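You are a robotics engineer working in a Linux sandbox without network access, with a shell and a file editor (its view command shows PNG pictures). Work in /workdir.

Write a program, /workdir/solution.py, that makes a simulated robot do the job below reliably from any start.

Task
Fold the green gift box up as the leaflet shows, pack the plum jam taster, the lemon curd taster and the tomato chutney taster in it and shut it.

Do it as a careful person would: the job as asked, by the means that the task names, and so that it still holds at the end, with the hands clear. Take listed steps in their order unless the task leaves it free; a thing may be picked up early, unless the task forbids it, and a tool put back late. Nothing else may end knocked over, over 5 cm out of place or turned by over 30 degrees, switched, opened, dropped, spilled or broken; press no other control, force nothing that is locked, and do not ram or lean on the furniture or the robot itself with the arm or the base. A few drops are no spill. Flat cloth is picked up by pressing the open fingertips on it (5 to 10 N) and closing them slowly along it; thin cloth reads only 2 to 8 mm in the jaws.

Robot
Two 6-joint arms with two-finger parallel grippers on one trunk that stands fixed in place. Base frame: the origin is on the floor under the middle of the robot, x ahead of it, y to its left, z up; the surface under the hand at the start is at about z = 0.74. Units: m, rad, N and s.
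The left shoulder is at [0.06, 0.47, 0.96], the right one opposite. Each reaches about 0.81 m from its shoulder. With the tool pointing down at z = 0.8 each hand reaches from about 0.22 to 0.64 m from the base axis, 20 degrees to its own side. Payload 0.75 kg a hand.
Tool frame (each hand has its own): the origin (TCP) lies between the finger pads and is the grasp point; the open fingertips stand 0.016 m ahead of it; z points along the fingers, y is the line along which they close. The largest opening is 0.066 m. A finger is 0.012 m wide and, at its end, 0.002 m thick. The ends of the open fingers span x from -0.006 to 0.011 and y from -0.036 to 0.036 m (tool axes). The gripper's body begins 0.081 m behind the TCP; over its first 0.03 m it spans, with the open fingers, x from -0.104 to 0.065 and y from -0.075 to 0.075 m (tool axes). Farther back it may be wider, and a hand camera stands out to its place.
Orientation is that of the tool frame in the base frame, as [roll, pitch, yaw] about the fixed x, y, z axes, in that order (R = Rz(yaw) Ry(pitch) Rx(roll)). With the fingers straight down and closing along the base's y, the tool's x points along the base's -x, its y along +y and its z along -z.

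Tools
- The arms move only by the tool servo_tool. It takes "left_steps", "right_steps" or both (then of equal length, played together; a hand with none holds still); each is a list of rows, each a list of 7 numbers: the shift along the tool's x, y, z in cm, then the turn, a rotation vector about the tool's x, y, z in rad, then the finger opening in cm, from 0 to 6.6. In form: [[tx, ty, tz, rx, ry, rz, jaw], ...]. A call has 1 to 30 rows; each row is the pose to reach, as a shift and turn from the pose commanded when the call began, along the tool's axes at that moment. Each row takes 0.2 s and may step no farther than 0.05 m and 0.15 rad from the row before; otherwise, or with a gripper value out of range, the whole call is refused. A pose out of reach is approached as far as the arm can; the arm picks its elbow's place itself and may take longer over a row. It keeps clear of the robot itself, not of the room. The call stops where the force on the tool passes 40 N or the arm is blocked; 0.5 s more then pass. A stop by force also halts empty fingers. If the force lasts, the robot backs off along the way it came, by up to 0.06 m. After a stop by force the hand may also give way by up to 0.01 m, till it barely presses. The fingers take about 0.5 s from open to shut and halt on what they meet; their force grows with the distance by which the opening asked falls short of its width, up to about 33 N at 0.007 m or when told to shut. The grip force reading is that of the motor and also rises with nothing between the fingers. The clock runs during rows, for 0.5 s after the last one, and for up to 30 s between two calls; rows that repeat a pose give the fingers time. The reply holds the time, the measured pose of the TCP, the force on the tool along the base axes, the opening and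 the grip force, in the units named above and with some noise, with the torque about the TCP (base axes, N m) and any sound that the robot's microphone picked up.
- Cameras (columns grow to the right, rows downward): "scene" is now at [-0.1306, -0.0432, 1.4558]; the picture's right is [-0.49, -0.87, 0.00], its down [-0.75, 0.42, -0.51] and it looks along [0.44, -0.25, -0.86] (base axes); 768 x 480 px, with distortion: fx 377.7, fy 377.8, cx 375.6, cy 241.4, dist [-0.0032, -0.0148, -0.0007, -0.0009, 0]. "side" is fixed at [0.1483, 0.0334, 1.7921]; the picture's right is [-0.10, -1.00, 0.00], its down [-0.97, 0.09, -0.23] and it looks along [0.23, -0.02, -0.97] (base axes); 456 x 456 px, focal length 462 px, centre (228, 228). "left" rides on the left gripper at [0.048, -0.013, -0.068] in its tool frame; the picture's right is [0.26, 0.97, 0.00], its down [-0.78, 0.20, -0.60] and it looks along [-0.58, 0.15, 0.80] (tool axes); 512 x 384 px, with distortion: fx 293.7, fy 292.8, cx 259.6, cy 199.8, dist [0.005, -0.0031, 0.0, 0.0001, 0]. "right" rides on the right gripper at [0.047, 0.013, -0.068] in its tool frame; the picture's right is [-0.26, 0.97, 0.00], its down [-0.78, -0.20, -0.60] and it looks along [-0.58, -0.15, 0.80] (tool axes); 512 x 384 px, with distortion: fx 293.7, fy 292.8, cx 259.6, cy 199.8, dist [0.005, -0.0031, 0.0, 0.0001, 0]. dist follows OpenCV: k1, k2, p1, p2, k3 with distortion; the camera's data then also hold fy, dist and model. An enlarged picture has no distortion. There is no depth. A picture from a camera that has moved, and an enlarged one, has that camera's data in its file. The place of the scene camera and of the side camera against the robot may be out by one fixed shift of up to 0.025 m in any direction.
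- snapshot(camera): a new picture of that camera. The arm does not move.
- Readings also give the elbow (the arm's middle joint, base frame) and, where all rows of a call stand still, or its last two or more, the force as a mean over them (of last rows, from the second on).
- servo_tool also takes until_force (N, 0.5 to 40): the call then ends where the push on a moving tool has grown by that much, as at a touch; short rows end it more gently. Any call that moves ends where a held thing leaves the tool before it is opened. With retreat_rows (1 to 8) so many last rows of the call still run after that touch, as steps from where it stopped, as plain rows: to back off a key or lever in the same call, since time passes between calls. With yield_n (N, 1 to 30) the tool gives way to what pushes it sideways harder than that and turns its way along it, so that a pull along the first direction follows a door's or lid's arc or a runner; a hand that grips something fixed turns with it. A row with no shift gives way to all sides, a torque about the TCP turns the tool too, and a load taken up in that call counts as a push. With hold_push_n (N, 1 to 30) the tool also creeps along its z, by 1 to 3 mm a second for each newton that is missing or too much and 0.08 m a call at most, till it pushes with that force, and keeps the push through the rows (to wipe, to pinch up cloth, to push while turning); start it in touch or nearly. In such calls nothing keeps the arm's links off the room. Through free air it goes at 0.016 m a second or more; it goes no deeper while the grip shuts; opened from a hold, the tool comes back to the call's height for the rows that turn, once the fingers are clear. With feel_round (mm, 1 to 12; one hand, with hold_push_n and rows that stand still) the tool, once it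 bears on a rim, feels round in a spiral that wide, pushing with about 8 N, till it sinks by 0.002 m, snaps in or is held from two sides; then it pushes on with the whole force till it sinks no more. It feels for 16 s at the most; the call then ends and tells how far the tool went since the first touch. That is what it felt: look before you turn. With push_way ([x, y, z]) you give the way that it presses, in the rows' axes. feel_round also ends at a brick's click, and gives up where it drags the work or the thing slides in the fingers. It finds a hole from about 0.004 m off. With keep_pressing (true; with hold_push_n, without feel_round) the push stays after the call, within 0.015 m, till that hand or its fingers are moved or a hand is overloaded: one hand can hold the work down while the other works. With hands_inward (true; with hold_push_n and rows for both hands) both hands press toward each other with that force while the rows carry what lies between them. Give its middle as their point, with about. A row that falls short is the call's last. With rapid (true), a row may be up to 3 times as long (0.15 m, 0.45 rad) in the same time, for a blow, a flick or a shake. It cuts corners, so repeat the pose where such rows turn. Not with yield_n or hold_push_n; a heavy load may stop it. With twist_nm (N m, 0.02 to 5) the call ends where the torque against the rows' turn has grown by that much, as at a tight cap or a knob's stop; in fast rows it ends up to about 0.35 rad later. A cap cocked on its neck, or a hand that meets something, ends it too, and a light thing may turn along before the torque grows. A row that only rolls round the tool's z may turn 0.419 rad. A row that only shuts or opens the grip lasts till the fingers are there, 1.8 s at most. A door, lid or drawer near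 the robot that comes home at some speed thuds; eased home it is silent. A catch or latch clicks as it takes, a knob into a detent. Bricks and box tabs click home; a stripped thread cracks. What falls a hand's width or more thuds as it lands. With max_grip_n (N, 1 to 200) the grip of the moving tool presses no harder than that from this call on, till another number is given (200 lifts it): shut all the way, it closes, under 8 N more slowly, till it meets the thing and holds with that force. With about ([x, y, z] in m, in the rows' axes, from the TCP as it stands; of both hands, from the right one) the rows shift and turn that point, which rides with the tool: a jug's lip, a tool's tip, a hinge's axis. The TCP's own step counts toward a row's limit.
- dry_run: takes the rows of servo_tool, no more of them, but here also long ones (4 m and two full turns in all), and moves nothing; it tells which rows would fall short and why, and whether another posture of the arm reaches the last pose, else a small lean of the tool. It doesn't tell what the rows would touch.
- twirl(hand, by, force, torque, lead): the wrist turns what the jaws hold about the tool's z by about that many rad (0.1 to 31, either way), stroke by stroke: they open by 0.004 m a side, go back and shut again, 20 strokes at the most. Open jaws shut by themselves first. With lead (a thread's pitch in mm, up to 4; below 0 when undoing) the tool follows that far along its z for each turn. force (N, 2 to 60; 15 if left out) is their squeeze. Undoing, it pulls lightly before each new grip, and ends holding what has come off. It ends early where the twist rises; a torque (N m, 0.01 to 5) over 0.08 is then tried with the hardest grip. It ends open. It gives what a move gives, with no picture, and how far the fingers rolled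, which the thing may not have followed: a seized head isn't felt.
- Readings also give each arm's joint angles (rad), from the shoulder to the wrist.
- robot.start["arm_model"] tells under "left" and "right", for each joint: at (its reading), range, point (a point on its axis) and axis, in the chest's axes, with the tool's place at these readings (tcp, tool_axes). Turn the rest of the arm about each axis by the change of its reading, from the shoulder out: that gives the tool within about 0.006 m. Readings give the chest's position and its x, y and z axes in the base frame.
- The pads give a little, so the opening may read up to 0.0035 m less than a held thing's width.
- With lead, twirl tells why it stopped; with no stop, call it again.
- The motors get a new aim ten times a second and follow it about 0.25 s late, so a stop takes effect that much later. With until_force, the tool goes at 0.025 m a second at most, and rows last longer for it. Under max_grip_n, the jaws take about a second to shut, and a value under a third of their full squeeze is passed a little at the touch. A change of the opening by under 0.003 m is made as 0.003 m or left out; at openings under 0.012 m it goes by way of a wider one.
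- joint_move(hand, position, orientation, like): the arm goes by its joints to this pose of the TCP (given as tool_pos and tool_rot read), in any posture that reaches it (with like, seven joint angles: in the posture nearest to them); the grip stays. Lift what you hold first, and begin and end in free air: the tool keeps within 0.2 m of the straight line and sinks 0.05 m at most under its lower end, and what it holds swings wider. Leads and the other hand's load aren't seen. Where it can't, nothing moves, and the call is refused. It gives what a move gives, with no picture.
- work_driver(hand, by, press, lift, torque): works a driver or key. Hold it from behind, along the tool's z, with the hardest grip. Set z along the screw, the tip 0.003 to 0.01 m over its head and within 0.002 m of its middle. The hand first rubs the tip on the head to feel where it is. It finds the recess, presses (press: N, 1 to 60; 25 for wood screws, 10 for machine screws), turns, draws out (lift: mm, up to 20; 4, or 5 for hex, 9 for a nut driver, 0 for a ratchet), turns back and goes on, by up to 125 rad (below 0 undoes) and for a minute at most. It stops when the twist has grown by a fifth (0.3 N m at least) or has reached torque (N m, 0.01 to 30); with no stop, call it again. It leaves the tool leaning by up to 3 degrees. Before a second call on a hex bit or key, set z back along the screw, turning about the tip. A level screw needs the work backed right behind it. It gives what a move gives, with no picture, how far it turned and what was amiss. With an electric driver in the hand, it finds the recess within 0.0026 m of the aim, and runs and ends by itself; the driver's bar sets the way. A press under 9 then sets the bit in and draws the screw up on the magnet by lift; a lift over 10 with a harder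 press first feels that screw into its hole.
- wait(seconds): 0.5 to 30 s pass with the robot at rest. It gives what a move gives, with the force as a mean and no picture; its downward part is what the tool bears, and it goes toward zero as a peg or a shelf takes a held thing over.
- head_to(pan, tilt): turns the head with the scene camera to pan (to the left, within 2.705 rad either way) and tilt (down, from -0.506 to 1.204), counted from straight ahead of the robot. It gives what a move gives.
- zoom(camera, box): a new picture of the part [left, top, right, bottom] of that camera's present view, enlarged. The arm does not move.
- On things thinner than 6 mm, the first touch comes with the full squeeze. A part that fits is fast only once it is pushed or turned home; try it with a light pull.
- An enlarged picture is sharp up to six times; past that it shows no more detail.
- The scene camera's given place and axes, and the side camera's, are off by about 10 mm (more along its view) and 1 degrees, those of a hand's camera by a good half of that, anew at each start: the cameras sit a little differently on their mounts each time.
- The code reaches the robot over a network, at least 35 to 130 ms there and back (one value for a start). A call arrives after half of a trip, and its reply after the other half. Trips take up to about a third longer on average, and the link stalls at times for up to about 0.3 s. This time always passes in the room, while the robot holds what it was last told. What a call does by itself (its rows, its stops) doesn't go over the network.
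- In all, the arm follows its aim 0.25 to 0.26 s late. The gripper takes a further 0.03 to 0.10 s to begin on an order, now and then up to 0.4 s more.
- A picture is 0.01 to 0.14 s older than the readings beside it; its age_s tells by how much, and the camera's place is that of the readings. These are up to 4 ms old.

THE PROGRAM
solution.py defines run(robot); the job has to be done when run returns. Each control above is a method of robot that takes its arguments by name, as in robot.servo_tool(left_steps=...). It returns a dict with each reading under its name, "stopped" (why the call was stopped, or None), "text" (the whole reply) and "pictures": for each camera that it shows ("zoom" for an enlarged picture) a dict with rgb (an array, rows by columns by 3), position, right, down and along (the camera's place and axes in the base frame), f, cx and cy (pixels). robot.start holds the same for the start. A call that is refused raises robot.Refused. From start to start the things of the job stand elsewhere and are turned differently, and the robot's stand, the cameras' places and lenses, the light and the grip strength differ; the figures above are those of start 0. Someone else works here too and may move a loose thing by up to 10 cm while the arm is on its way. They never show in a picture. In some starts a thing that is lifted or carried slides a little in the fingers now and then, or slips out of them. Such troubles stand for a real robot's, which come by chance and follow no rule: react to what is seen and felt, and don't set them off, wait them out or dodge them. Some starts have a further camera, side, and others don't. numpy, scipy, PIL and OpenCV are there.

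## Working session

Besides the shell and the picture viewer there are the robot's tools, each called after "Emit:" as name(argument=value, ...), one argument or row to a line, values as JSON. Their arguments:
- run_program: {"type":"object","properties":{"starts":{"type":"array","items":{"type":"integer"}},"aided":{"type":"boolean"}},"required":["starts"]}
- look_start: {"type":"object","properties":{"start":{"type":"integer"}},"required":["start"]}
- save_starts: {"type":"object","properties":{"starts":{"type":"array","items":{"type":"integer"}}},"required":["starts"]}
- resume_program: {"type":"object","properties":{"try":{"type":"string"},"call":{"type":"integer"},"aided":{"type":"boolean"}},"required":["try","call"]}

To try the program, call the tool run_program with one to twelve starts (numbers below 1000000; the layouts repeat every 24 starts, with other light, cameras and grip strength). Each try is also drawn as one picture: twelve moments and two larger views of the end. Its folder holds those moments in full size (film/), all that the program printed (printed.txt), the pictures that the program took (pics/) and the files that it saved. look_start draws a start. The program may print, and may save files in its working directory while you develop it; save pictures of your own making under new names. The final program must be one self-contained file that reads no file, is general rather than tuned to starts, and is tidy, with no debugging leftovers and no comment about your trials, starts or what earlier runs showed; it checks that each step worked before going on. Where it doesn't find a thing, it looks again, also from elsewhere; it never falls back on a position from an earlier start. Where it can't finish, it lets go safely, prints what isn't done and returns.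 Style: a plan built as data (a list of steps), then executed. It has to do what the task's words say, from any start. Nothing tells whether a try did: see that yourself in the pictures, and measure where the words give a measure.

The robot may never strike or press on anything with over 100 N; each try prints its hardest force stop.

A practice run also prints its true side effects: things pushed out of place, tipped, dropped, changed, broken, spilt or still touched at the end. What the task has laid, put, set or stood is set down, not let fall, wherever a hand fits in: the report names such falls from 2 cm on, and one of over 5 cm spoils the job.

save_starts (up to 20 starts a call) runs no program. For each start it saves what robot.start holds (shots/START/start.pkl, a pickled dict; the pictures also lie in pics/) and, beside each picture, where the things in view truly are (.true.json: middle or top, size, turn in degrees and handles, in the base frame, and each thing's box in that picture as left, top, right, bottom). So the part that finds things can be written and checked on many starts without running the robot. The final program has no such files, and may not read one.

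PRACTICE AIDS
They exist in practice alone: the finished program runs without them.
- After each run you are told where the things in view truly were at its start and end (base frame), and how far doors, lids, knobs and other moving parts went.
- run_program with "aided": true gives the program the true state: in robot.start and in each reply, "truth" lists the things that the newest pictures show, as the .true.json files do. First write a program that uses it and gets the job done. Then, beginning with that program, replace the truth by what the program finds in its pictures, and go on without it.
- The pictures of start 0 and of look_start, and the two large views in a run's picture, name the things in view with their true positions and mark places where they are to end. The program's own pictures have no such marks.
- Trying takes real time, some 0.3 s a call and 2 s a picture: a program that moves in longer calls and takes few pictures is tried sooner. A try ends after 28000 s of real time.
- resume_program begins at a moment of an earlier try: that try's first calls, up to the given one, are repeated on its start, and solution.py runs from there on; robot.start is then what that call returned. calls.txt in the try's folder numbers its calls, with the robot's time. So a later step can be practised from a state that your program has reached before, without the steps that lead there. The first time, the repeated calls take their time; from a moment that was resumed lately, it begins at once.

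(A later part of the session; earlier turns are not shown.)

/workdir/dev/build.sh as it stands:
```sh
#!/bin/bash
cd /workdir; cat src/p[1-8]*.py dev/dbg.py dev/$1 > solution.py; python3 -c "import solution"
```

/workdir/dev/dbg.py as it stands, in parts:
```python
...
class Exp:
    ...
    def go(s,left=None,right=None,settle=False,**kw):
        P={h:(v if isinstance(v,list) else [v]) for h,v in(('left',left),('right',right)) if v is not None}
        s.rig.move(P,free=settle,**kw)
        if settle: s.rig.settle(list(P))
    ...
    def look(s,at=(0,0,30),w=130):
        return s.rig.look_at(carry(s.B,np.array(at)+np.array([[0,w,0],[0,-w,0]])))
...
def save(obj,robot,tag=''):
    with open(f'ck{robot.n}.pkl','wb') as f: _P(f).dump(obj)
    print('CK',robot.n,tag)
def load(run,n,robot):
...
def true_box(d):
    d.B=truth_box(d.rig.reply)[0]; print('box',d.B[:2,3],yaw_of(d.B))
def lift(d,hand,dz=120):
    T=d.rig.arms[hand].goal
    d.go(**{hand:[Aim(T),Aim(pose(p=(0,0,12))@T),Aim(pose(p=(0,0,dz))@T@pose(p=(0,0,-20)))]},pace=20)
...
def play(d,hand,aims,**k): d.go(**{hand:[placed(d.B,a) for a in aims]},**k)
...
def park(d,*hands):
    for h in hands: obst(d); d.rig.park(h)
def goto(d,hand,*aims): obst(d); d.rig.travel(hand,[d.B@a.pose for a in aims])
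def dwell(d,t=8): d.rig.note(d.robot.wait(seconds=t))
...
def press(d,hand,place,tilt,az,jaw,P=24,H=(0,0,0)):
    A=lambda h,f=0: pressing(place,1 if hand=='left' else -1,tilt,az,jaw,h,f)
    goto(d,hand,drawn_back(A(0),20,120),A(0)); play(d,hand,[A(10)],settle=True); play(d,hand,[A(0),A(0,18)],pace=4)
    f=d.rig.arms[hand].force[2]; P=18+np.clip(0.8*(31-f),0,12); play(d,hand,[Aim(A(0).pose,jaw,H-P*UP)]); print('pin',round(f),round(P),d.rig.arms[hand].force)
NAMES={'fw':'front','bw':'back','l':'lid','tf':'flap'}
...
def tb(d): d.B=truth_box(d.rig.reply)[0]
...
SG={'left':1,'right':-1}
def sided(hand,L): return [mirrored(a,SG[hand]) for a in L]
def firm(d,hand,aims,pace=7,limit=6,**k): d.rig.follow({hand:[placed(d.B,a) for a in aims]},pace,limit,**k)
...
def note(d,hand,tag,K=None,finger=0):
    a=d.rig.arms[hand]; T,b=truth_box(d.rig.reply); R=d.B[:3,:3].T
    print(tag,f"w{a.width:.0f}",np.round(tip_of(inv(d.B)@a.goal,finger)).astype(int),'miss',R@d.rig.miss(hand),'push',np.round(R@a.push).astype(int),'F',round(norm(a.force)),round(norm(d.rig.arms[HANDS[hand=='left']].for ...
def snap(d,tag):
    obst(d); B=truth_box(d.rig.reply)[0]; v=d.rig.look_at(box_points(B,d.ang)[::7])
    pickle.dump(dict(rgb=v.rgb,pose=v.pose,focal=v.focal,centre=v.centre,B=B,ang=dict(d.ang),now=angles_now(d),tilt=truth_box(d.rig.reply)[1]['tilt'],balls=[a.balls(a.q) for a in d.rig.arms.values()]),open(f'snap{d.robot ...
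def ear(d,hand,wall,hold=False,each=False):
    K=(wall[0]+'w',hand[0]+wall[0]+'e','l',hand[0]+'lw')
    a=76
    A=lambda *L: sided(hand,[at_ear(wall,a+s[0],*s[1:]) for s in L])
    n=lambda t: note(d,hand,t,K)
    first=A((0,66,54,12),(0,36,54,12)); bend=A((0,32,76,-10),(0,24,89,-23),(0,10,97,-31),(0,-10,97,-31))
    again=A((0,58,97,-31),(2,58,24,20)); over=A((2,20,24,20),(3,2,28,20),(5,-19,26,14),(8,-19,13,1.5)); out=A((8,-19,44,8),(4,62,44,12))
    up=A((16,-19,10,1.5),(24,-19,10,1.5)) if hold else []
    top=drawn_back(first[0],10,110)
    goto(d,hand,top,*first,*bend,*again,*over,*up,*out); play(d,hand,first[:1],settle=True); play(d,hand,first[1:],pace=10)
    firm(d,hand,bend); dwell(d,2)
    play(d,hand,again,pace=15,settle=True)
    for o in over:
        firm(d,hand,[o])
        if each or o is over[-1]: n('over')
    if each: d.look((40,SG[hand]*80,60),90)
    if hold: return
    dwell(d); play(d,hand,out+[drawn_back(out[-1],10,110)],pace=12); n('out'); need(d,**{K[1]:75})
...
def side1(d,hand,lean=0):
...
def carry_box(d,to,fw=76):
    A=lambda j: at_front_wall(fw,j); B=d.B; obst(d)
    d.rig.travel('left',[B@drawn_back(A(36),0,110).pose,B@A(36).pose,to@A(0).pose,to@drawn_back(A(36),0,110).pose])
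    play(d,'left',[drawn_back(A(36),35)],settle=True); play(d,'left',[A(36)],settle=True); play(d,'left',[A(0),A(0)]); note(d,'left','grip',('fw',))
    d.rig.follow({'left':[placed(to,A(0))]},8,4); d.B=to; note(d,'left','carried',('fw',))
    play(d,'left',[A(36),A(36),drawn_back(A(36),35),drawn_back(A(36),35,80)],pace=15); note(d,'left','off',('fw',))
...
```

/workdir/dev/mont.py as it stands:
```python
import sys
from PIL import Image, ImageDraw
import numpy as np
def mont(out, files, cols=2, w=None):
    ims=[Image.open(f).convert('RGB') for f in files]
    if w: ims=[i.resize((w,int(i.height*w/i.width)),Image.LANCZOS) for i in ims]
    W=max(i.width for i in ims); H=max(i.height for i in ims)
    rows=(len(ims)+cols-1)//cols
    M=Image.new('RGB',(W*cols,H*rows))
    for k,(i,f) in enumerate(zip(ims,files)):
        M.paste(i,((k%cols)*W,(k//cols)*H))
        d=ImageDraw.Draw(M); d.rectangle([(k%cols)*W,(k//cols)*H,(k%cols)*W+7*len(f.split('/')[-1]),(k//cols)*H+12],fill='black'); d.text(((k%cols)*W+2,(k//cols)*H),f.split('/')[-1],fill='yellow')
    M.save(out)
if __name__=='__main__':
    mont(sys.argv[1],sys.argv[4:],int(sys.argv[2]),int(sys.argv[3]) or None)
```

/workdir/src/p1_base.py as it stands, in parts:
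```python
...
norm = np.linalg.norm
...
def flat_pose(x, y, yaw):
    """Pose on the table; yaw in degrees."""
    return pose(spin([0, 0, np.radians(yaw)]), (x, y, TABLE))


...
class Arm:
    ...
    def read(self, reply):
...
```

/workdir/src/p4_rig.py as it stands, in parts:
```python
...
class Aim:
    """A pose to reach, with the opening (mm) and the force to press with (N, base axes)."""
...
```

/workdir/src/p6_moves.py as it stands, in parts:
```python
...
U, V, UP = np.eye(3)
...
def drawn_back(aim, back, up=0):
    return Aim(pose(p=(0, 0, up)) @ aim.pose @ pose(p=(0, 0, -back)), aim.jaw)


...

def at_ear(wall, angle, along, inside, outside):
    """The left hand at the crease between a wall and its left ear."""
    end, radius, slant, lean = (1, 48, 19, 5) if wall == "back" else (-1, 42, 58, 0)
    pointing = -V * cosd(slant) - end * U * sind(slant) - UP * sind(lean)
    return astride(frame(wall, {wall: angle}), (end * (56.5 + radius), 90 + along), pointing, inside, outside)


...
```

View /workdir/runs/062_start0/film.png

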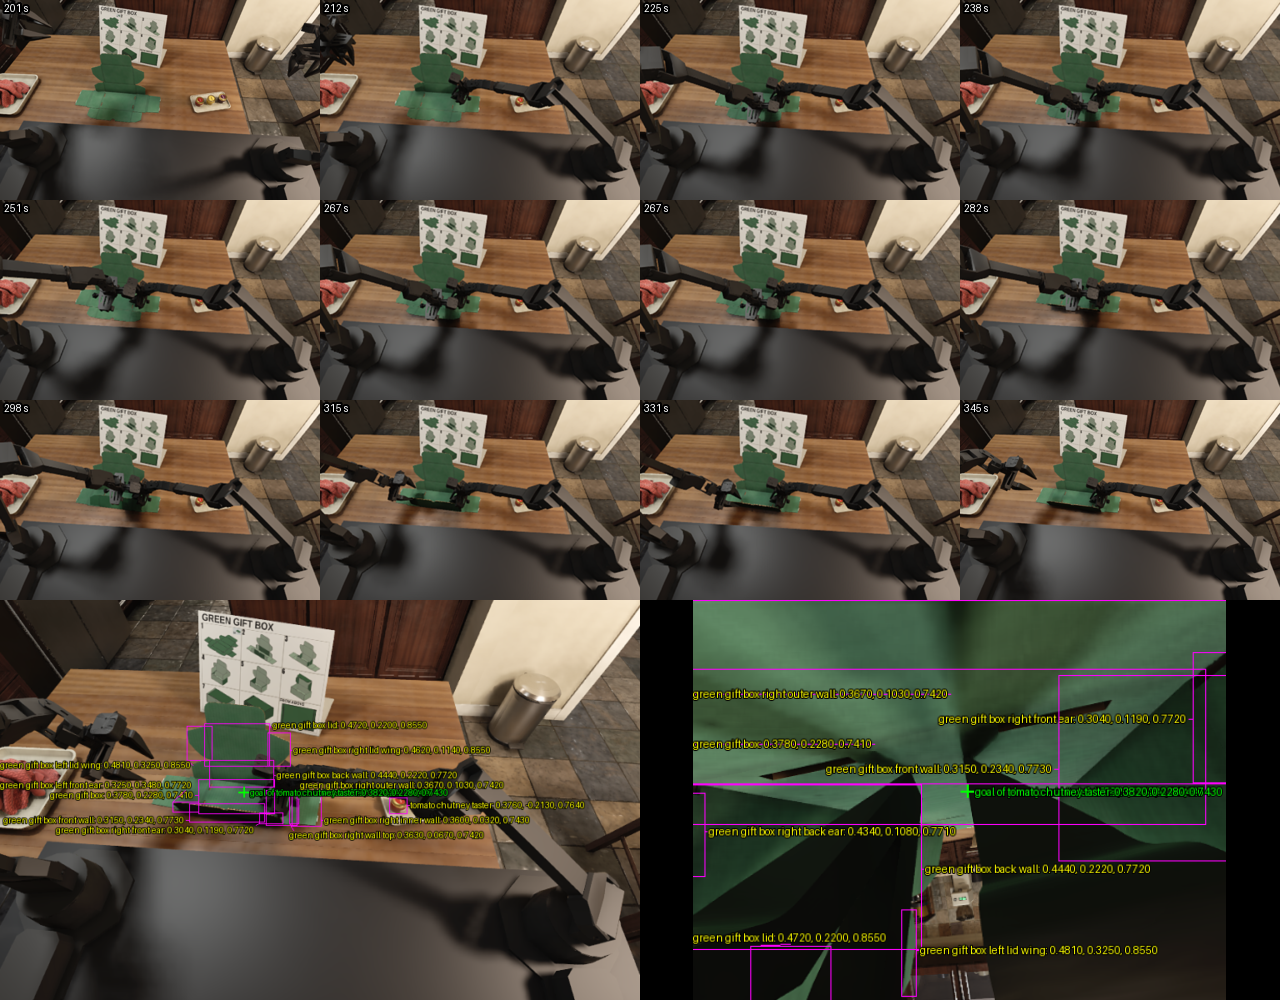

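```bash
cd /workdir; cat > dev/e40.py <<'EOF'
def run(robot):
    d,robot=load('062_start0',182,robot); tb(d); hand='left'; wall='front'
    K=('fw','lfe'); a=76
    A=lambda *L: sided(hand,[at_ear(wall,a+s[0],*s[1:]) for s in L])
    n=lambda t: note(d,hand,t,K)
    first=A((0,66,54,12),(0,36,54,12)); bend=A((0,32,76,-10),(0,24,89,-23),(0,10,97,-31),(0,-10,97,-31))
    again=A((0,58,97,-31),(2,58,24,20)); over=A((2,20,24,20),(3,2,28,20),(5,-19,26,14),(8,-19,13,1.5)); out=A((8,-19,44,8),(4,62,44,12))
    top=drawn_back(first[0],10,110)
    goto(d,hand,top,*first,*bend,*again,*over,*out); play(d,hand,first[:1],settle=True); n('f0'); play(d,hand,first[1:],pace=10); n('f1'); d.look((-50,100,40),90); d.rig.look('left')
    for b in bend: firm(d,hand,[b]); n('bend')
    d.look((-50,100,40),90); d.rig.look('left')
    dwell(d,2)
    for b in again: play(d,hand,[b],pace=15,settle=True); n('again')
    d.look((-50,100,40),90); d.rig.look('left')
    for o in over: firm(d,hand,[o]); n('over')
    d.look((-50,100,40),90); d.rig.look('left')
EOF
dev/build.sh e40.py
```

```text
(no output)
```

Emit:
resume_program(
  try="062_start0",
  call=182,
  aided=true,
)

```text
start 0: the program ran to its end; ended at 343 s after 43 calls; force stops 0; side effects: gift is still touched; gift front is still touched; picture: runs/063_start0/film.png
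truly, at the start (base frame, m): green gift box middle [0.322, 0.047, 0.741], turned -105.0 degrees; plum jam taster middle [0.404, -0.336, 0.764], turned 13.0 degrees; green gift box inside top [0.326, 0.046, 0.743], turned -105.0 degrees; lemon curd taster middle [0.39, -0.274, 0.764], turned 13.0 degrees; tomato chutney taster middle [0.376, -0.213, 0.764], turned 13.0 degrees; green gift box back wall middle [0.408, 0.024, 0.741], turned to -0.0 degrees (shut 90.0, open 0.0); green gift box right back ear middle [0.377, -0.087, 0.741], turned to 0.0 degrees (shut 90.0, open 0.0); green gift box right outer wall middle [0.29, -0.075, 0.741], turned to -0.0 degrees (shut 90.0, open 0.0); taster tray middle [0.39, -0.274, 0.746], turned 13.0 degrees; green gift box right wall top middle [0.281, -0.11, 0.741], turned to 0.0 degrees (shut 90.0, open 0.0); green gift box front wall middle [0.236, 0.069, 0.741], turned to 0.0 degrees (shut 90.0, open 0.0); green gift box lid middle [0.493, 0.002, 0.741], turned to -0.0 degrees (shut 90.0, open 0.0); green gift box right front ear middle [0.208, -0.042, 0.741], turned to -0.0 degrees (shut 90.0, open 0.0); green gift box right lid wing middle [0.466, -0.1, 0.741], turned to 0.0 degrees (shut 90.0, open 0.0); green gift box right inner wall middle [0.272, -0.144, 0.741], turned to 0.0 degrees (shut 90.0, open 0.0); green gift box left back ear middle [0.436, 0.136, 0.741], turned to 0.0 degrees (shut 90.0, open 0.0)
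truly, at the end (base frame, m): green gift box middle [0.378, 0.228, 0.741], turned -95.0 degrees; plum jam taster middle [0.404, -0.336, 0.764], turned 13.0 degrees; green gift box inside top [0.382, 0.228, 0.743], turned -95.0 degrees; lemon curd taster middle [0.39, -0.274, 0.764], turned 13.0 degrees; tomato chutney taster middle [0.376, -0.213, 0.764], turned 13.0 degrees; green gift box left front ear middle [0.326, 0.348, 0.772], turned to 0.3 degrees (shut 90.0, open 0.0); green gift box right outer wall middle [0.367, 0.103, 0.742], turned to 0.7 degrees (shut 90.0, open 0.0); green gift box right front ear middle [0.305, 0.119, 0.772], turned to -1.1 degrees (shut 90.0, open 0.0); green gift box right back ear middle [0.434, 0.108, 0.771], turned to 0.0 degrees (shut 90.0, open 0.0); green gift box front wall middle [0.315, 0.234, 0.773], turned to 79.0 degrees (shut 90.0, open 0.0); green gift box right wall top middle [0.363, 0.067, 0.742], turned to 0.3 degrees (shut 90.0, open 0.0); green gift box left outer wall middle [0.389, 0.354, 0.742], turned to 0.0 degrees (shut 90.0, open 0.0); green gift box back wall middle [0.445, 0.222, 0.772], turned to 71.4 degrees (shut 90.0, open 0.0); green gift box left wall top middle [0.392, 0.389, 0.742], turned to 1.1 degrees (shut 90.0, open 0.0); green gift box right inner wall middle [0.36, 0.032, 0.743], turned to 0.0 degrees (shut 90.0, open 0.0); green gift box left back ear middle [0.45, 0.337, 0.772], turned to 9.4 degrees (shut 90.0, open 0.0)
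truly, parts that move: green gift box back wall turns from 90 (shut) to 0 (open) degrees: -0 at the start, -0 to 73.9 on the way, 71.4 at the end; green gift box right back ear turns from 90 (shut) to 0 (open) degrees: 0 at the start, 0 to 0 on the way, 0 at the end; green gift box right outer wall turns from 90 (shut) to 0 (open) degrees: -0 at the start, -0.1 to 0.8 on the way, 0.7 at the end; green gift box right wall top turns from 90 (shut) to 0 (open) degrees: 0 at the start, 0 to 0.3 on the way, 0.3 at the end; green gift box front wall turns from 90 (shut) to 0 (open) degrees: 0 at the start, 0 to 132.7 on the way, 79 at the end; green gift box lid turns from 90 (shut) to 0 (open) degrees: -0 at the start, -0 to 0.3 on the way, 0.3 at the end; green gift box right front ear turns from 90 (shut) to 0 (open) degrees: -0 at the start, -2.1 to 0.6 on the way, -1.1 at the end; green gift box right lid wing turns from 90 (shut) to 0 (open) degrees: 0 at the start, 0 to 0 on the way, 0 at the end
f0 w66 [-46 156  47] miss [-0.5  1.5  0.5] push [0 0 0] F 2 31 box [0 0 1] 0 0 fw=78.3 lfe=0.1
f1 w66 [-46 126  47] miss [1.1 3.6 0.9] push [0 0 0] F 4 32 box [0 0 1] 0 0 fw=78.3 lfe=0.1
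bend w66 [-25 122  53] miss [-0.2  0.1 -0.4] push [ 1 -2 -1] F 4 31 box [0 0 1] 0 0 fw=83.9 lfe=6.3
bend w66 [-12 114  56] miss [-0.7 -1.8 -1.3] push [-2  1  6] F 3 31 box [0 0 1] 0 0 fw=97.9 lfe=11.4
bend w66 [ -5 100  58] miss [-0.9 -0.3 -1.5] push [-1 -1  6] F 6 31 box [ 0 -1  3] -1 1 fw=110.0 lfe=12.0
bend w66 [-5 80 58] miss [-0.6 -2.8 -0.8] push [-2  1  6] F 3 31 box [ 1 -1  1] -1 0 fw=111.8 lfe=1.1
again w66 [ -5 148  58] miss [0.6 0.7 0.4] push [0 0 0] F 3 32 box [ 1 -1  1] -1 0 fw=78.3 lfe=0.3
again w44 [-63 148  43] miss [ 0. -1.  0.] push [0 0 0] F 3 32 box [ 1 -1  1] -1 0 fw=78.3 lfe=0.3
over w44 [-63 110  43] miss [ 0.8 -0.1  0.4] push [ 0 -1 -1] F 2 31 box [ 1 -1  1] -1 0 fw=78.3 lfe=0.3
over w48 [-61  92  43] miss [ 0.5  1.6 -1.1] push [0 0 0] F 3 31 box [ 1 -1  1] -1 0 fw=78.3 lfe=0.3
over w39 [-57  71  44] miss [ 0.2  1.  -1.7] push [-2  1  5] F 1 33 box [ 1 -1  1] -1 0 fw=78.3 lfe=0.3
over w14 [-55  71  44] miss [-1.   0.6 -1.2] push [0 0 0] F 3 31 box [ 1 -1  1] -1 0 fw=79.0 lfe=0.3
```

```bash
cd /workdir; ls runs/063_start0/pics/*.png; python3 dev/mont.py /tmp/m.png 4 480 runs/063_start0/pics/*.png
```

```text
runs/063_start0/pics/221_zoom.png
runs/063_start0/pics/229_zoom.png
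runs/063_start0/pics/230_left.png
runs/063_start0/pics/245_zoom.png
runs/063_start0/pics/246_left.png
runs/063_start0/pics/256_zoom.png
runs/063_start0/pics/257_left.png
runs/063_start0/pics/265_zoom.png
runs/063_start0/pics/266_left.png
```

View /tmp/m.png

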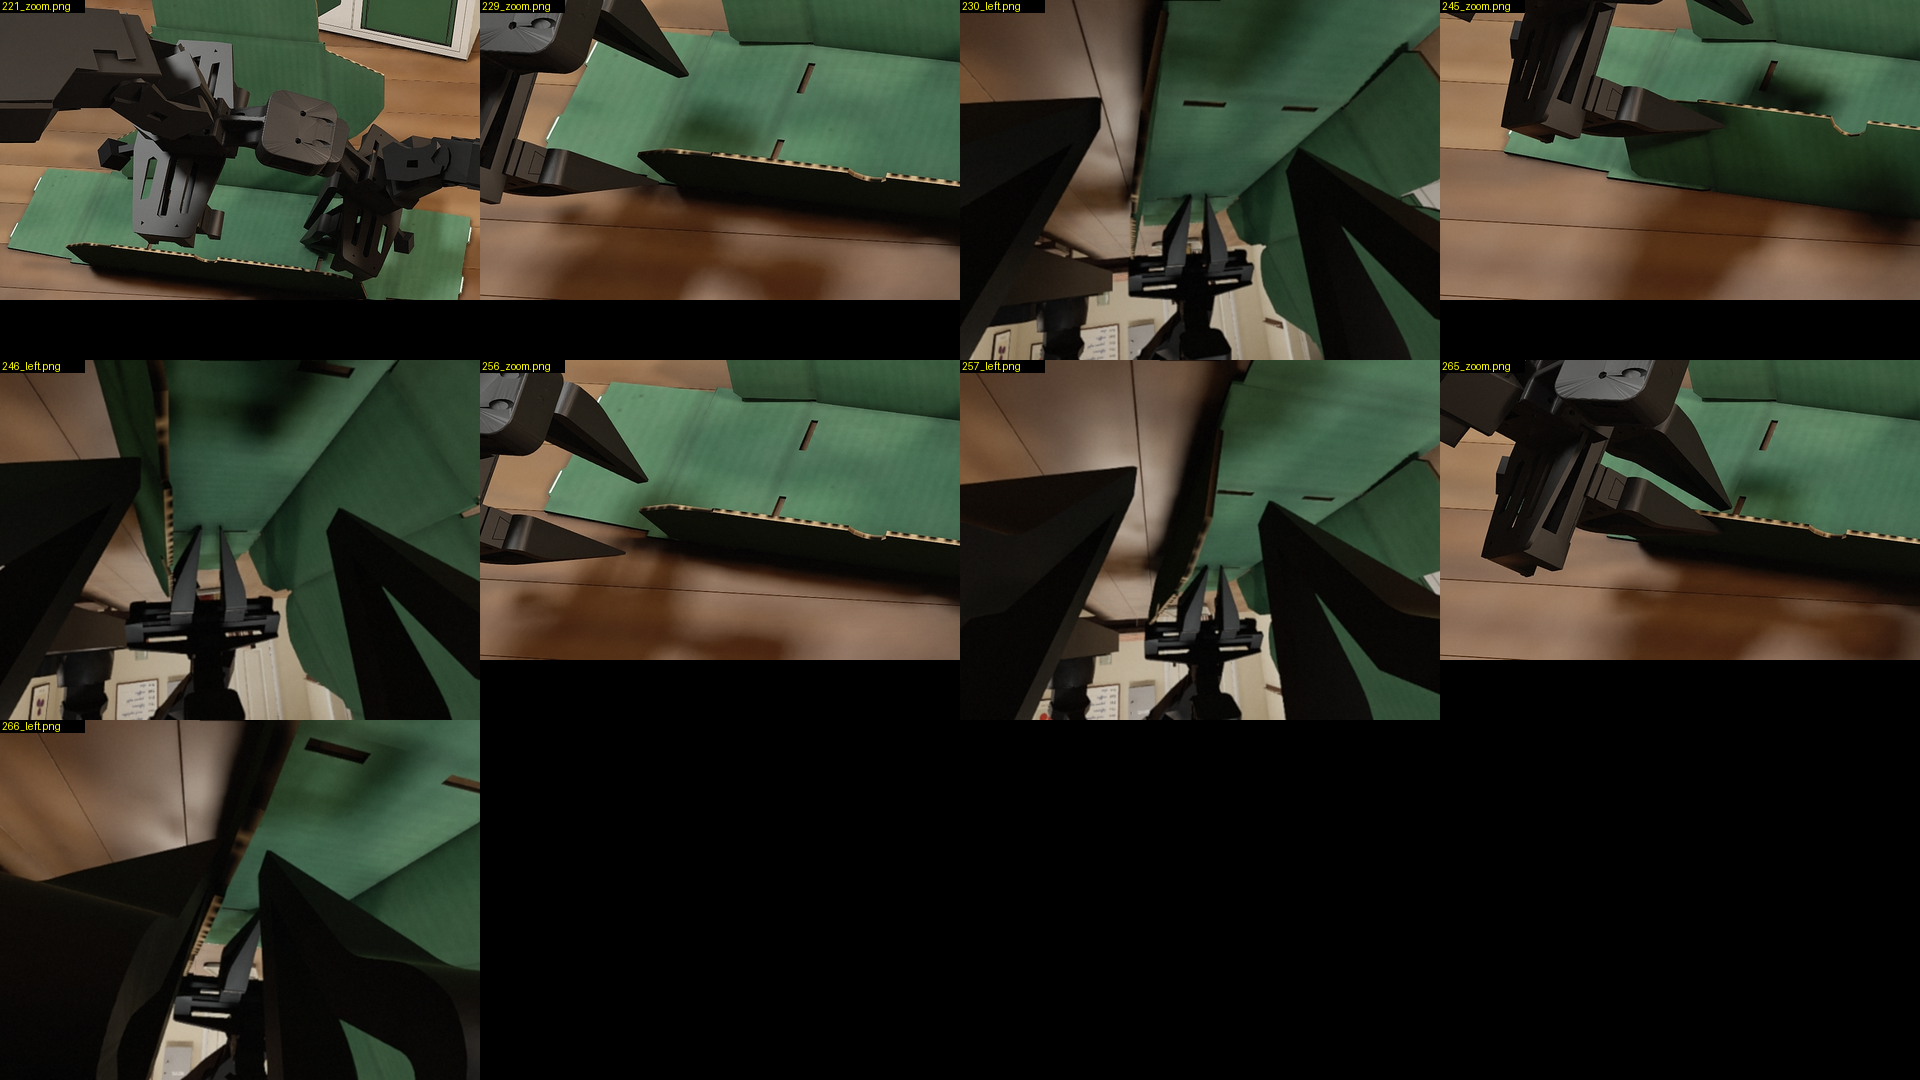

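```bash
cd /workdir; python3 - <<'EOF'
import re
p='src/p6_moves.py'; s=open(p).read()
s=s.replace('''def at_ear(wall, angle, along, inside, outside):
    """The left hand at the crease between a wall and its left ear."""
    end, radius, slant, lean = (1, 48, 19, 5) if wall == "back" else (-1, 42, 58, 0)
''','''def at_ear(wall, angle, along, inside, outside, low=False):
    """The left hand at the crease between a wall and its left ear."""
    end, radius, slant, lean = (1, 48 - 6 * low, 19, 5) if wall == "back" else (-1, 42 - 18 * low, 58, 0)
''')
open(p,'w').write(s)
p='dev/dbg.py'; s=open(p).read()
s=s.replace("first=A((0,66,54,12),(0,36,54,12)); bend=A((0,32,76,-10),(0,24,89,-23),(0,10,97,-31),(0,-10,97,-31))","first=A((0,70,54,12,1),(0,46,54,12,1)); bend=A((0,44,78,-12,1),(0,38,93,-27,1),(0,24,104,-38,1),(0,6,108,-42,1),(0,-10,106,-40,1))")
s=s.replace("again=A((0,58,97,-31),(2,58,24,20))","again=A((0,60,106,-40,1),(2,58,24,20))")
s=s.replace("    firm(d,hand,bend); dwell(d,2)\n","    for b in bend:\n        firm(d,hand,[b])\n        if each: n('bend')\n    dwell(d,2)\n")
s=s.replace("    if each: d.look((40,SG[hand]*80,60),90)\n","")
open(p,'w').write(s)
EOF
cat > dev/e40.py <<'EOF'
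def run(robot):
    d,robot=load('062_start0',182,robot); tb(d)
    ear(d,'left','front',each=True); tb(d); snap(d,'lfe')
    ear(d,'left','back',each=True); snap(d,'lbe'); lift(d,'right'); park(d,'right'); tb(d); save(d,robot,'left ears')
    carry_box(d,flat_pose(345,225,-13)); tb(d); snap(d,'C'); save(d,robot,'C')
EOF
dev/build.sh e40.py
```

```text
(no output)
```

Emit:
resume_program(
  try="062_start0",
  call=182,
  aided=true,
)

```text
start 0: the program ran to its end; ended at 425 s after 84 calls; force stops 0; side effects: none; picture: runs/064_start0/film.png
truly, at the start (base frame, m): green gift box middle [0.322, 0.047, 0.741], turned -105.0 degrees; plum jam taster middle [0.404, -0.336, 0.764], turned 13.0 degrees; green gift box inside top [0.326, 0.046, 0.743], turned -105.0 degrees; lemon curd taster middle [0.39, -0.274, 0.764], turned 13.0 degrees; tomato chutney taster middle [0.376, -0.213, 0.764], turned 13.0 degrees; green gift box back wall middle [0.408, 0.024, 0.741], turned to -0.0 degrees (shut 90.0, open 0.0); green gift box right back ear middle [0.377, -0.087, 0.741], turned to 0.0 degrees (shut 90.0, open 0.0); green gift box right outer wall middle [0.29, -0.075, 0.741], turned to -0.0 degrees (shut 90.0, open 0.0); taster tray middle [0.39, -0.274, 0.746], turned 13.0 degrees; green gift box right wall top middle [0.281, -0.11, 0.741], turned to 0.0 degrees (shut 90.0, open 0.0); green gift box front wall middle [0.236, 0.069, 0.741], turned to 0.0 degrees (shut 90.0, open 0.0); green gift box lid middle [0.493, 0.002, 0.741], turned to -0.0 degrees (shut 90.0, open 0.0); green gift box right front ear middle [0.208, -0.042, 0.741], turned to -0.0 degrees (shut 90.0, open 0.0); green gift box right lid wing middle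 [0.466, -0.1, 0.741], turned to 0.0 degrees (shut 90.0, open 0.0); green gift box right inner wall middle [0.272, -0.144, 0.741], turned to 0.0 degrees (shut 90.0, open 0.0); green gift box left back ear middle [0.436, 0.136, 0.741], turned to 0.0 degrees (shut 90.0, open 0.0)
truly, at the end (base frame, m): green gift box middle [0.343, 0.224, 0.741], turned -103.0 degrees; plum jam taster middle [0.404, -0.336, 0.764], turned 13.0 degrees; green gift box inside top [0.347, 0.223, 0.743], turned -103.0 degrees; lemon curd taster middle [0.39, -0.274, 0.764], turned 13.0 degrees; tomato chutney taster middle [0.376, -0.213, 0.764], turned 13.0 degrees; green gift box front wall middle [0.28, 0.238, 0.773], turned to 75.5 degrees (shut 90.0, open 0.0); green gift box left front ear middle [0.323, 0.321, 0.778], turned to 90.0 degrees (shut 90.0, open 0.0); green gift box lid middle [0.437, 0.203, 0.854], turned to -0.7 degrees (shut 90.0, open 0.0); green gift box left back ear middle [0.405, 0.304, 0.779], turned to 86.2 degrees (shut 90.0, open 0.0); green gift box left lid wing middle [0.46, 0.307, 0.855], turned to 1.4 degrees (shut 90.0, open 0.0); green gift box back wall middle [0.408, 0.209, 0.772], turned to 70.7 degrees (shut 90.0, open 0.0); green gift box left outer wall middle [0.37, 0.347, 0.742], turned to 0.2 degrees (shut 90.0, open 0.0); green gift box tuck flap middle [0.465, 0.197, 0.933], turned to -0.0 degrees (shut 90.0, open 0.0); green gift box right front ear middle [0.254, 0.126, 0.772], turned to -1.1 degrees (shut 90.0, open 0.0); green gift box left wall top middle [0.378, 0.382, 0.742], turned to 0.7 degrees (shut 90.0, open 0.0); green gift box right lid wing middle [0.414, 0.099, 0.855], turned to -0.1 degrees (shut 90.0, open 0.0)
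truly, parts that move: green gift box back wall turns from 90 (shut) to 0 (open) degrees: -0 at the start, -0 to 86.4 on the way, 70.7 at the end; green gift box right back ear turns from 90 (shut) to 0 (open) degrees: 0 at the start, 0 to 0 on the way, 0 at the end; green gift box right outer wall turns from 90 (shut) to 0 (open) degrees: -0 at the start, -0 to 0.2 on the way, -0 at the end; green gift box right wall top turns from 90 (shut) to 0 (open) degrees: 0 at the start, 0 to 0.3 on the way, 0.2 at the end; green gift box front wall turns from 90 (shut) to 0 (open) degrees: 0 at the start, 0 to 84.2 on the way, 75.5 at the end; green gift box lid turns from 90 (shut) to 0 (open) degrees: -0 at the start, -0.7 to 0.3 on the way, -0.7 at the end; green gift box right front ear turns from 90 (shut) to 0 (open) degrees: -0 at the start, -1.1 to -0 on the way, -1.1 at the end; green gift box right lid wing turns from 90 (shut) to 0 (open) degrees: 0 at the start, -0.3 to 0 on the way, -0.1 at the end
bend w66 [-19 134  36] miss [1.3 1.3 0.2] push [ 1 -1  0] F 3 32 box [0 0 1] 0 0 fw=79.2 lfe=15.6
bend w66 [ -4 128  39] miss [-0.3  1.2 -2.1] push [-2  0  6] F 3 31 box [0 0 1] 0 0 fw=84.0 lfe=32.7
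bend w66 [  7 114  42] miss [ 0.8  1.  -1.5] push [-3  1  5] F 2 31 box [0 0 1] 0 0 fw=82.9 lfe=60.5
bend w66 [10 96 43] miss [ 0.8  1.  -0.8] push [-2  0  5] F 3 32 box [0 0 1] 0 0 fw=79.0 lfe=88.1 llw=-0.2
bend w65 [ 9 80 42] miss [-0.4 -0.1 -1.8] push [-2  0  4] F 2 32 box [0 0 1] 0 0 fw=74.4 lfe=113.3 llw=-0.2
over w44 [-63 110  43] miss [ 1.5 -0.2  0.6] push [-1  0  0] F 2 32 box [0 0 1] 0 0 fw=73.2 lfe=64.8
over w48 [-61  92  43] miss [ 0.4 -0.1 -0.5] push [-4  1  4] F 1 32 box [0 0 1] 0 0 fw=73.2 lfe=97.1
over w39 [-57  71  44] miss [ 1.6  0.8 -0.5] push [-4  1  5] F 1 32 box [0 0 1] 0 0 fw=70.0 lfe=125.9
over w15 [-55  71  44] miss [-0.1  0.6 -0.5] push [0 0 0] F 3 31 box [0 0 1] 0 0 fw=82.2 lfe=153.6
out w55 [-50 157 164] miss [3.3 1.1 0.9] push [0 0 0] F 2 33 box [0 0 1] 0 0 fw=77.4 l=0.3 lfe=90.1 llw=-0.2
bend w66 [ 23 134  53] miss [-1.3 -0.4 -0.2] push [0 0 0] F 2 32 box [0 0 1] 0 0 lbe=24.6 llw=-0.2
bend w66 [  8 128  57] miss [-0.6 -1.5 -0.6] push [0 0 0] F 4 32 box [0 0 1] 0 0 bw=72.7 lbe=41.3
bend w66 [ -2 114  59] miss [-0.6  0.2 -0.4] push [0 0 1] F 4 30 box [0 0 1] 0 0 bw=74.3 lbe=59.4
bend w66 [-6 96 60] miss [ 0.   0.9 -0.5] push [0 0 0] F 4 31 box [0 0 1] 0 0 bw=74.3 lbe=80.1 llw=-0.2
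bend w66 [-4 80 60] miss [0.2 0.9 0.3] push [0 0 0] F 4 32 box [0 0 1] 0 0 bw=69.9 lbe=100.2 llw=-0.2
over w44 [ 65 110  49] miss [-0.5  0.7  0.2] push [0 0 0] F 5 31 box [0 0 1] 0 0 bw=69.5 lbe=66.1 llw=-0.2
over w47 [62 92 49] miss [-0.8  1.8  0.3] push [0 0 0] F 4 32 box [0 0 1] 0 0 bw=69.5 lbe=90.8 llw=-0.2
over w39 [58 71 50] miss [ 0.3  2.2 -0.1] push [-1 -2  2] F 6 32 box [ 1 -1  2] -1 0 bw=73.4 lbe=119.6 llw=-1.7
over w15 [56 71 50] miss [1.  2.8 0.6] push [-2 -1  1] F 8 32 box [ 0 -1  1] -1 0 bw=86.4 lbe=146.5 llw=0.6
out w55 [ 49 161 165] miss [-0.6  0.6  0.4] push [0 0 0] F 2 33 box [-1 -1  1] 0 0 bw=73.9 l=-0.6 lbe=86.3 llw=1.5
CK 252 left ears
grip w2 [-67  25  42] miss [-0.3  1.1  0. ] push [0 0 0] F 9 1 box [0 0 1] 0 0 fw=74.9
carried w2 [-67  25  42] miss [-0.6  1.   0.8] push [0 0 0] F 4 2 box [-2  0  2] 0 0 fw=75.3
off w36 [-75  34 155] miss [ 1.3  0.7 -0.2] push [0 0 0] F 2 1 box [-2 -1  1] 0 0 fw=75.5
CK 266 C
```

```bash
cd /workdir; cat > dev/e41.py <<'EOF'
def run(robot):
    d,robot=load('064_start0',266,robot); tb(d)
    press(d,'left',(-5,30),25,90,40); ear(d,'right','front'); snap(d,'rfe'); ear(d,'right','back'); tb(d); snap(d,'rbe'); save(d,robot,'R ears')
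    side1(d,'right'); park(d,'right'); snap(d,'side1'); lift(d,'left'); tb(d); save(d,robot,'side1')
    carry_box(d,flat_pose(335,120,0)); park(d,'left'); true_box(d); snap(d,'D'); save(d,robot,'D')
EOF
dev/build.sh e41.py
```

```text
(no output)
```

Emit:
resume_program(
  try="064_start0",
  call=266,
  aided=true,
)

```text
start 0: the program crashed; ended at 585 s after 114 calls; force stops 1, the hardest at 40 N; side effects: gift is still touched; gift right inner is still touched; picture: runs/065_start0/film.png
truly, at the start (base frame, m): green gift box middle [0.322, 0.047, 0.741], turned -105.0 degrees; plum jam taster middle [0.404, -0.336, 0.764], turned 13.0 degrees; green gift box inside top [0.326, 0.046, 0.743], turned -105.0 degrees; lemon curd taster middle [0.39, -0.274, 0.764], turned 13.0 degrees; tomato chutney taster middle [0.376, -0.213, 0.764], turned 13.0 degrees; green gift box back wall middle [0.408, 0.024, 0.741], turned to -0.0 degrees (shut 90.0, open 0.0); green gift box right back ear middle [0.377, -0.087, 0.741], turned to 0.0 degrees (shut 90.0, open 0.0); green gift box right outer wall middle [0.29, -0.075, 0.741], turned to -0.0 degrees (shut 90.0, open 0.0); taster tray middle [0.39, -0.274, 0.746], turned 13.0 degrees; green gift box right wall top middle [0.281, -0.11, 0.741], turned to 0.0 degrees (shut 90.0, open 0.0); green gift box front wall middle [0.236, 0.069, 0.741], turned to 0.0 degrees (shut 90.0, open 0.0); green gift box lid middle [0.493, 0.002, 0.741], turned to -0.0 degrees (shut 90.0, open 0.0); green gift box right front ear middle [0.208, -0.042, 0.741], turned to -0.0 degrees (shut 90.0, open 0.0); green gift box right lid wing middle [0.466, -0.1, 0.741], turned to 0.0 degrees (shut 90.0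, open 0.0); green gift box right inner wall middle [0.272, -0.144, 0.741], turned to 0.0 degrees (shut 90.0, open 0.0); green gift box left back ear middle [0.436, 0.136, 0.741], turned to 0.0 degrees (shut 90.0, open 0.0)
truly, at the end (base frame, m): green gift box middle [0.346, 0.226, 0.741], turned -102.0 degrees; plum jam taster middle [0.404, -0.336, 0.764], turned 13.0 degrees; green gift box inside top [0.35, 0.225, 0.743], turned -102.0 degrees; lemon curd taster middle [0.39, -0.274, 0.764], turned 13.0 degrees; tomato chutney taster middle [0.376, -0.213, 0.764], turned 13.0 degrees; green gift box right inner wall middle [0.305, 0.036, 0.76], turned to 11.7 degrees (shut 90.0, open 0.0); green gift box right wall top middle [0.312, 0.068, 0.746], turned to 8.6 degrees (shut 90.0, open 0.0); green gift box front wall middle [0.282, 0.24, 0.772], turned to 74.1 degrees (shut 90.0, open 0.0); green gift box left front ear middle [0.324, 0.323, 0.778], turned to 90.0 degrees (shut 90.0, open 0.0); green gift box left back ear middle [0.405, 0.307, 0.778], turned to 86.1 degrees (shut 90.0, open 0.0); green gift box back wall middle [0.41, 0.212, 0.773], turned to 74.0 degrees (shut 90.0, open 0.0); green gift box right outer wall middle [0.319, 0.103, 0.743], turned to 3.5 degrees (shut 90.0, open 0.0); green gift box left outer wall middle [0.372, 0.349, 0.742], turned to 0.2 degrees (shut 90.0, open 0.0); green gift box right back ear middle [0.367, 0.128, 0.778], turned to 86.2 degrees (shut 90.0, open 0.0); green gift box right front ear middle [0.287, 0.149, 0.778], turned to 94.6 degrees (shut 90.0, open 0.0); green gift box left wall top middle [0.379, 0.384, 0.742], turned to 0.6 degrees (shut 90.0, open 0.0)
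truly, parts that move: green gift box back wall turns from 90 (shut) to 0 (open) degrees: -0 at the start, -0 to 86.4 on the way, 74 at the end; green gift box right back ear turns from 90 (shut) to 0 (open) degrees: 0 at the start, 0 to 148.1 on the way, 86.2 at the end; green gift box right outer wall turns from 90 (shut) to 0 (open) degrees: -0 at the start, -0 to 3.5 on the way, 3.5 at the end; green gift box right wall top turns from 90 (shut) to 0 (open) degrees: 0 at the start, 0 to 8.7 on the way, 8.6 at the end; green gift box front wall turns from 90 (shut) to 0 (open) degrees: 0 at the start, 0 to 91.6 on the way, 74.1 at the end; green gift box lid turns from 90 (shut) to 0 (open) degrees: -0 at the start, -2.5 to 0.3 on the way, -1 at the end; green gift box right front ear turns from 90 (shut) to 0 (open) degrees: -0 at the start, -1.1 to 159.6 on the way, 94.6 at the end; green gift box right lid wing turns from 90 (shut) to 0 (open) degrees: 0 at the start, -2 to 0 on the way, -0 at the end
pin 20 27 [-4.3  0.3 35.4]
over w13 [-55 -71  44] miss [4.4 3.7 8.3] push [ 0  1 -6] F 3 34 box [0 0 1] 0 0 fw=89.1 l=-0.7 rfe=158.7
out w55 [ -50 -157  164] miss [ 2.4  5.  13.7] push [0 0 0] F 2 34 box [0 0 1] 0 0 fw=78.7 l=-0.7 rfe=94.6
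over w13 [ 56 -71  50] miss [ 7.5 -3.2 -0.2] push [ 1  6 -2] F 9 35 box [2 1 1] 1 0 bw=81.1 l=-2.5 rbe=147.5 rlw=-0.0
out w55 [  49 -161  165] miss [-1.8 -1.2 -2. ] push [0 0 0] F 5 34 box [2 1 1] 1 0 bw=74.1 l=-1.0 rbe=86.2 rlw=-0.0
CK 365 R ears
STOP 380 stopped in row 8 (left hand): the force on the tool passed its limit a
Traceback (most recent call last):
  File "solution.py", line 1118, in run
    side1(d,'right'); park(d,'right'); snap(d,'side1'); lift(d,'left'); tb(d); save(d,robot,'side1')
    ~~~~~^^^^^^^^^^^
  File "solution.py", line 1054, in side1
    hook(d,hand,E,62,[hand+' top',hand+' inner']); dwell(d,3); unhook(d,hand,E,62); n('off')
    ~~~~^^^^^^^^^^^^^^^^^^^^^^^^^^^^^^^^^^^^^^^^^
  File "solution.py", line 1000, in hook
    play(d,hand,[E.behind(a,squeeze=2) for a in np.linspace(26,top,5)],pace=5)
    ~~~~^^^^^^^^^^^^^^^^^^^^^^^^^^^^^^^^^^^^^^^^^^^^^^^^^^^^^^^^^^^^^^^^^^^^^^
  File "solution.py", line 983, in play
    def play(d,hand,aims,**k): d.go(**{hand:[placed(d.B,a) for a in aims]},**k)
                               ~~~~^^^^^^^^^^^^^^^^^^^^^^^^^^^^^^^^^^^^^^^^^^^^
  File "solution.py", line 906, in go
    s.rig.move(P,free=settle,**kw)
    ~~~~~~~~~~^^^^^^^^^^^^^^^^^^^^
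  File "solution.py", line 695, in move
    self.send(orders, holding)
    ~~~~~~~~~^^^^^^^^^^^^^^^^^
  File "solution.py", line 680, in send
    raise Failed(f"a move was {stopped}")
<run_path>.Failed: a move was stopped in row 8 (left hand): the force on the tool passed its limit at 40 N (the readings are from after the stop); the commanded pose is now the measured one
```

```bash
cd /workdir; python3 - <<'EOF'
p='dev/dbg.py'; s=open(p).read()
a=s.index("    f=d.rig.arms[hand].force[2]; P=18+np.clip"); b=s.index("NAMES={")
s=s[:a]+'''    regulate(d,hand,18,H)
def regulate(d,hand,P,H=(0,0,0),want=29):
    arm=d.rig.arms[hand]; L=[]
    for _ in range(4):
        lack=want-norm(arm.force); L.append(round(norm(arm.force)))
        if abs(lack)<2.5 and len(L)>1: break
        P=np.clip(P+0.55*lack,10,32); d.go(**{hand:[Aim(arm.goal,None,d.B[:3,:3]@H-P*UP)]})
    print('pin',L,round(P),arm.force)
'''+s[b:]
open(p,'w').write(s)
EOF
cat > dev/e41.py <<'EOF'
def run(robot):
    d,robot=load('065_start0',365,robot); tb(d)
    regulate(d,'left',27)
    side1(d,'right'); park(d,'right'); snap(d,'side1'); lift(d,'left'); tb(d); save(d,robot,'side1')
    carry_box(d,flat_pose(335,120,0)); park(d,'left'); true_box(d); snap(d,'D'); save(d,robot,'D')
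EOF
dev/build.sh e41.py
```

```text
(no output)
```

Emit:
resume_program(
  try="065_start0",
  call=365,
  aided=true,
)

```text
start 0: the program crashed; ended at 655 s after 49 calls; force stops 0; side effects: gift is still touched; picture: runs/066_start0/film.png
truly, at the start (base frame, m): green gift box middle [0.322, 0.047, 0.741], turned -105.0 degrees; plum jam taster middle [0.404, -0.336, 0.764], turned 13.0 degrees; green gift box inside top [0.326, 0.046, 0.743], turned -105.0 degrees; lemon curd taster middle [0.39, -0.274, 0.764], turned 13.0 degrees; tomato chutney taster middle [0.376, -0.213, 0.764], turned 13.0 degrees; green gift box back wall middle [0.408, 0.024, 0.741], turned to -0.0 degrees (shut 90.0, open 0.0); green gift box right back ear middle [0.377, -0.087, 0.741], turned to 0.0 degrees (shut 90.0, open 0.0); green gift box right outer wall middle [0.29, -0.075, 0.741], turned to -0.0 degrees (shut 90.0, open 0.0); taster tray middle [0.39, -0.274, 0.746], turned 13.0 degrees; green gift box right wall top middle [0.281, -0.11, 0.741], turned to 0.0 degrees (shut 90.0, open 0.0); green gift box front wall middle [0.236, 0.069, 0.741], turned to 0.0 degrees (shut 90.0, open 0.0); green gift box lid middle [0.493, 0.002, 0.741], turned to -0.0 degrees (shut 90.0, open 0.0); green gift box right front ear middle [0.208, -0.042, 0.741], turned to -0.0 degrees (shut 90.0, open 0.0); green gift box right lid wing middle [0.466, -0.1, 0.741], turned to 0.0 degrees (shut 90.0, open 0.0); green gift box right inner wall middle [0.272, -0.144, 0.741], turned to 0.0 degrees (shut 90.0, open 0.0); green gift box left back ear middle [0.436, 0.136, 0.741], turned to 0.0 degrees (shut 90.0, open 0.0)
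truly, at the end (base frame, m): green gift box middle [0.346, 0.226, 0.741], turned -102.0 degrees; plum jam taster middle [0.404, -0.336, 0.764], turned 13.0 degrees; green gift box inside top [0.35, 0.225, 0.743], turned -102.0 degrees; lemon curd taster middle [0.39, -0.274, 0.764], turned 13.0 degrees; tomato chutney taster middle [0.376, -0.213, 0.764], turned 13.0 degrees; green gift box left front ear middle [0.325, 0.323, 0.778], turned to 90.0 degrees (shut 90.0, open 0.0); green gift box front wall middle [0.282, 0.24, 0.772], turned to 74.1 degrees (shut 90.0, open 0.0); green gift box left back ear middle [0.405, 0.307, 0.778], turned to 86.1 degrees (shut 90.0, open 0.0); green gift box back wall middle [0.41, 0.213, 0.773], turned to 73.9 degrees (shut 90.0, open 0.0); green gift box left outer wall middle [0.372, 0.35, 0.742], turned to 0.1 degrees (shut 90.0, open 0.0); green gift box right lid wing middle [0.413, 0.104, 0.857], turned to -0.0 degrees (shut 90.0, open 0.0); green gift box right inner wall middle [0.305, 0.034, 0.751], turned to 6.8 degrees (shut 90.0, open 0.0); green gift box right front ear middle [0.288, 0.149, 0.778], turned to 94.6 degrees (shut 90.0, open 0.0); green gift box left wall top middle [0.38, 0.385, 0.742], turned to 0.6 degrees (shut 90.0, open 0.0); green gift box right wall top middle [0.313, 0.068, 0.744], turned to 3.3 degrees (shut 90.0, open 0.0); green gift box right back ear middle [0.367, 0.128, 0.778], turned to 86.2 degrees (shut 90.0, open 0.0)
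truly, parts that move: green gift box back wall turns from 90 (shut) to 0 (open) degrees: -0 at the start, -0 to 81.2 on the way, 73.9 at the end; green gift box right back ear turns from 90 (shut) to 0 (open) degrees: 0 at the start, 0 to 148.1 on the way, 86.2 at the end; green gift box right outer wall turns from 90 (shut) to 0 (open) degrees: -0 at the start, -0 to 13.8 on the way, 13.1 at the end; green gift box right wall top turns from 90 (shut) to 0 (open) degrees: 0 at the start, 0 to 17.1 on the way, 3.3 at the end; green gift box front wall turns from 90 (shut) to 0 (open) degrees: 0 at the start, 0 to 91.6 on the way, 74.1 at the end; green gift box lid turns from 90 (shut) to 0 (open) degrees: -0 at the start, -2.5 to -0 on the way, -1 at the end; green gift box right front ear turns from 90 (shut) to 0 (open) degrees: -0 at the start, -1.1 to 159.6 on the way, 94.6 at the end; green gift box right lid wing turns from 90 (shut) to 0 (open) degrees: 0 at the start, -2 to 0 on the way, -0 at the end
pin [34, 33, 30] 22 [-1.6  2.3 29.6]
hook right top 14.0 15.9 1.7 4.0 39.9
hook right top 22.9 23.7 13.9 14.3 36.7
hook right top 21.0 21.8 13.9 14.3 37.9
Traceback (most recent call last):
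  File "solution.py", line 1125, in run
    side1(d,'right'); park(d,'right'); snap(d,'side1'); lift(d,'left'); tb(d); save(d,robot,'side1')
    ~~~~~^^^^^^^^^^^
  File "solution.py", line 1061, in side1
    hook(d,hand,E,62,[hand+' top',hand+' inner']); dwell(d,3); unhook(d,hand,E,62); n('off')
    ~~~~^^^^^^^^^^^^^^^^^^^^^^^^^^^^^^^^^^^^^^^^^
  File "solution.py", line 1004, in hook
    raise Failed('hook')
<run_path>.Failed: hook
```

```bash
cd /workdir; sed -i "s/hook(d,hand,E,62,\[hand+' top',hand+' inner'\])/hook(d,hand,E,62,[hand+' top',hand+' inner',hand+' outer'])/" dev/dbg.py; dev/build.sh e41.py
```

```text
(no output)
```

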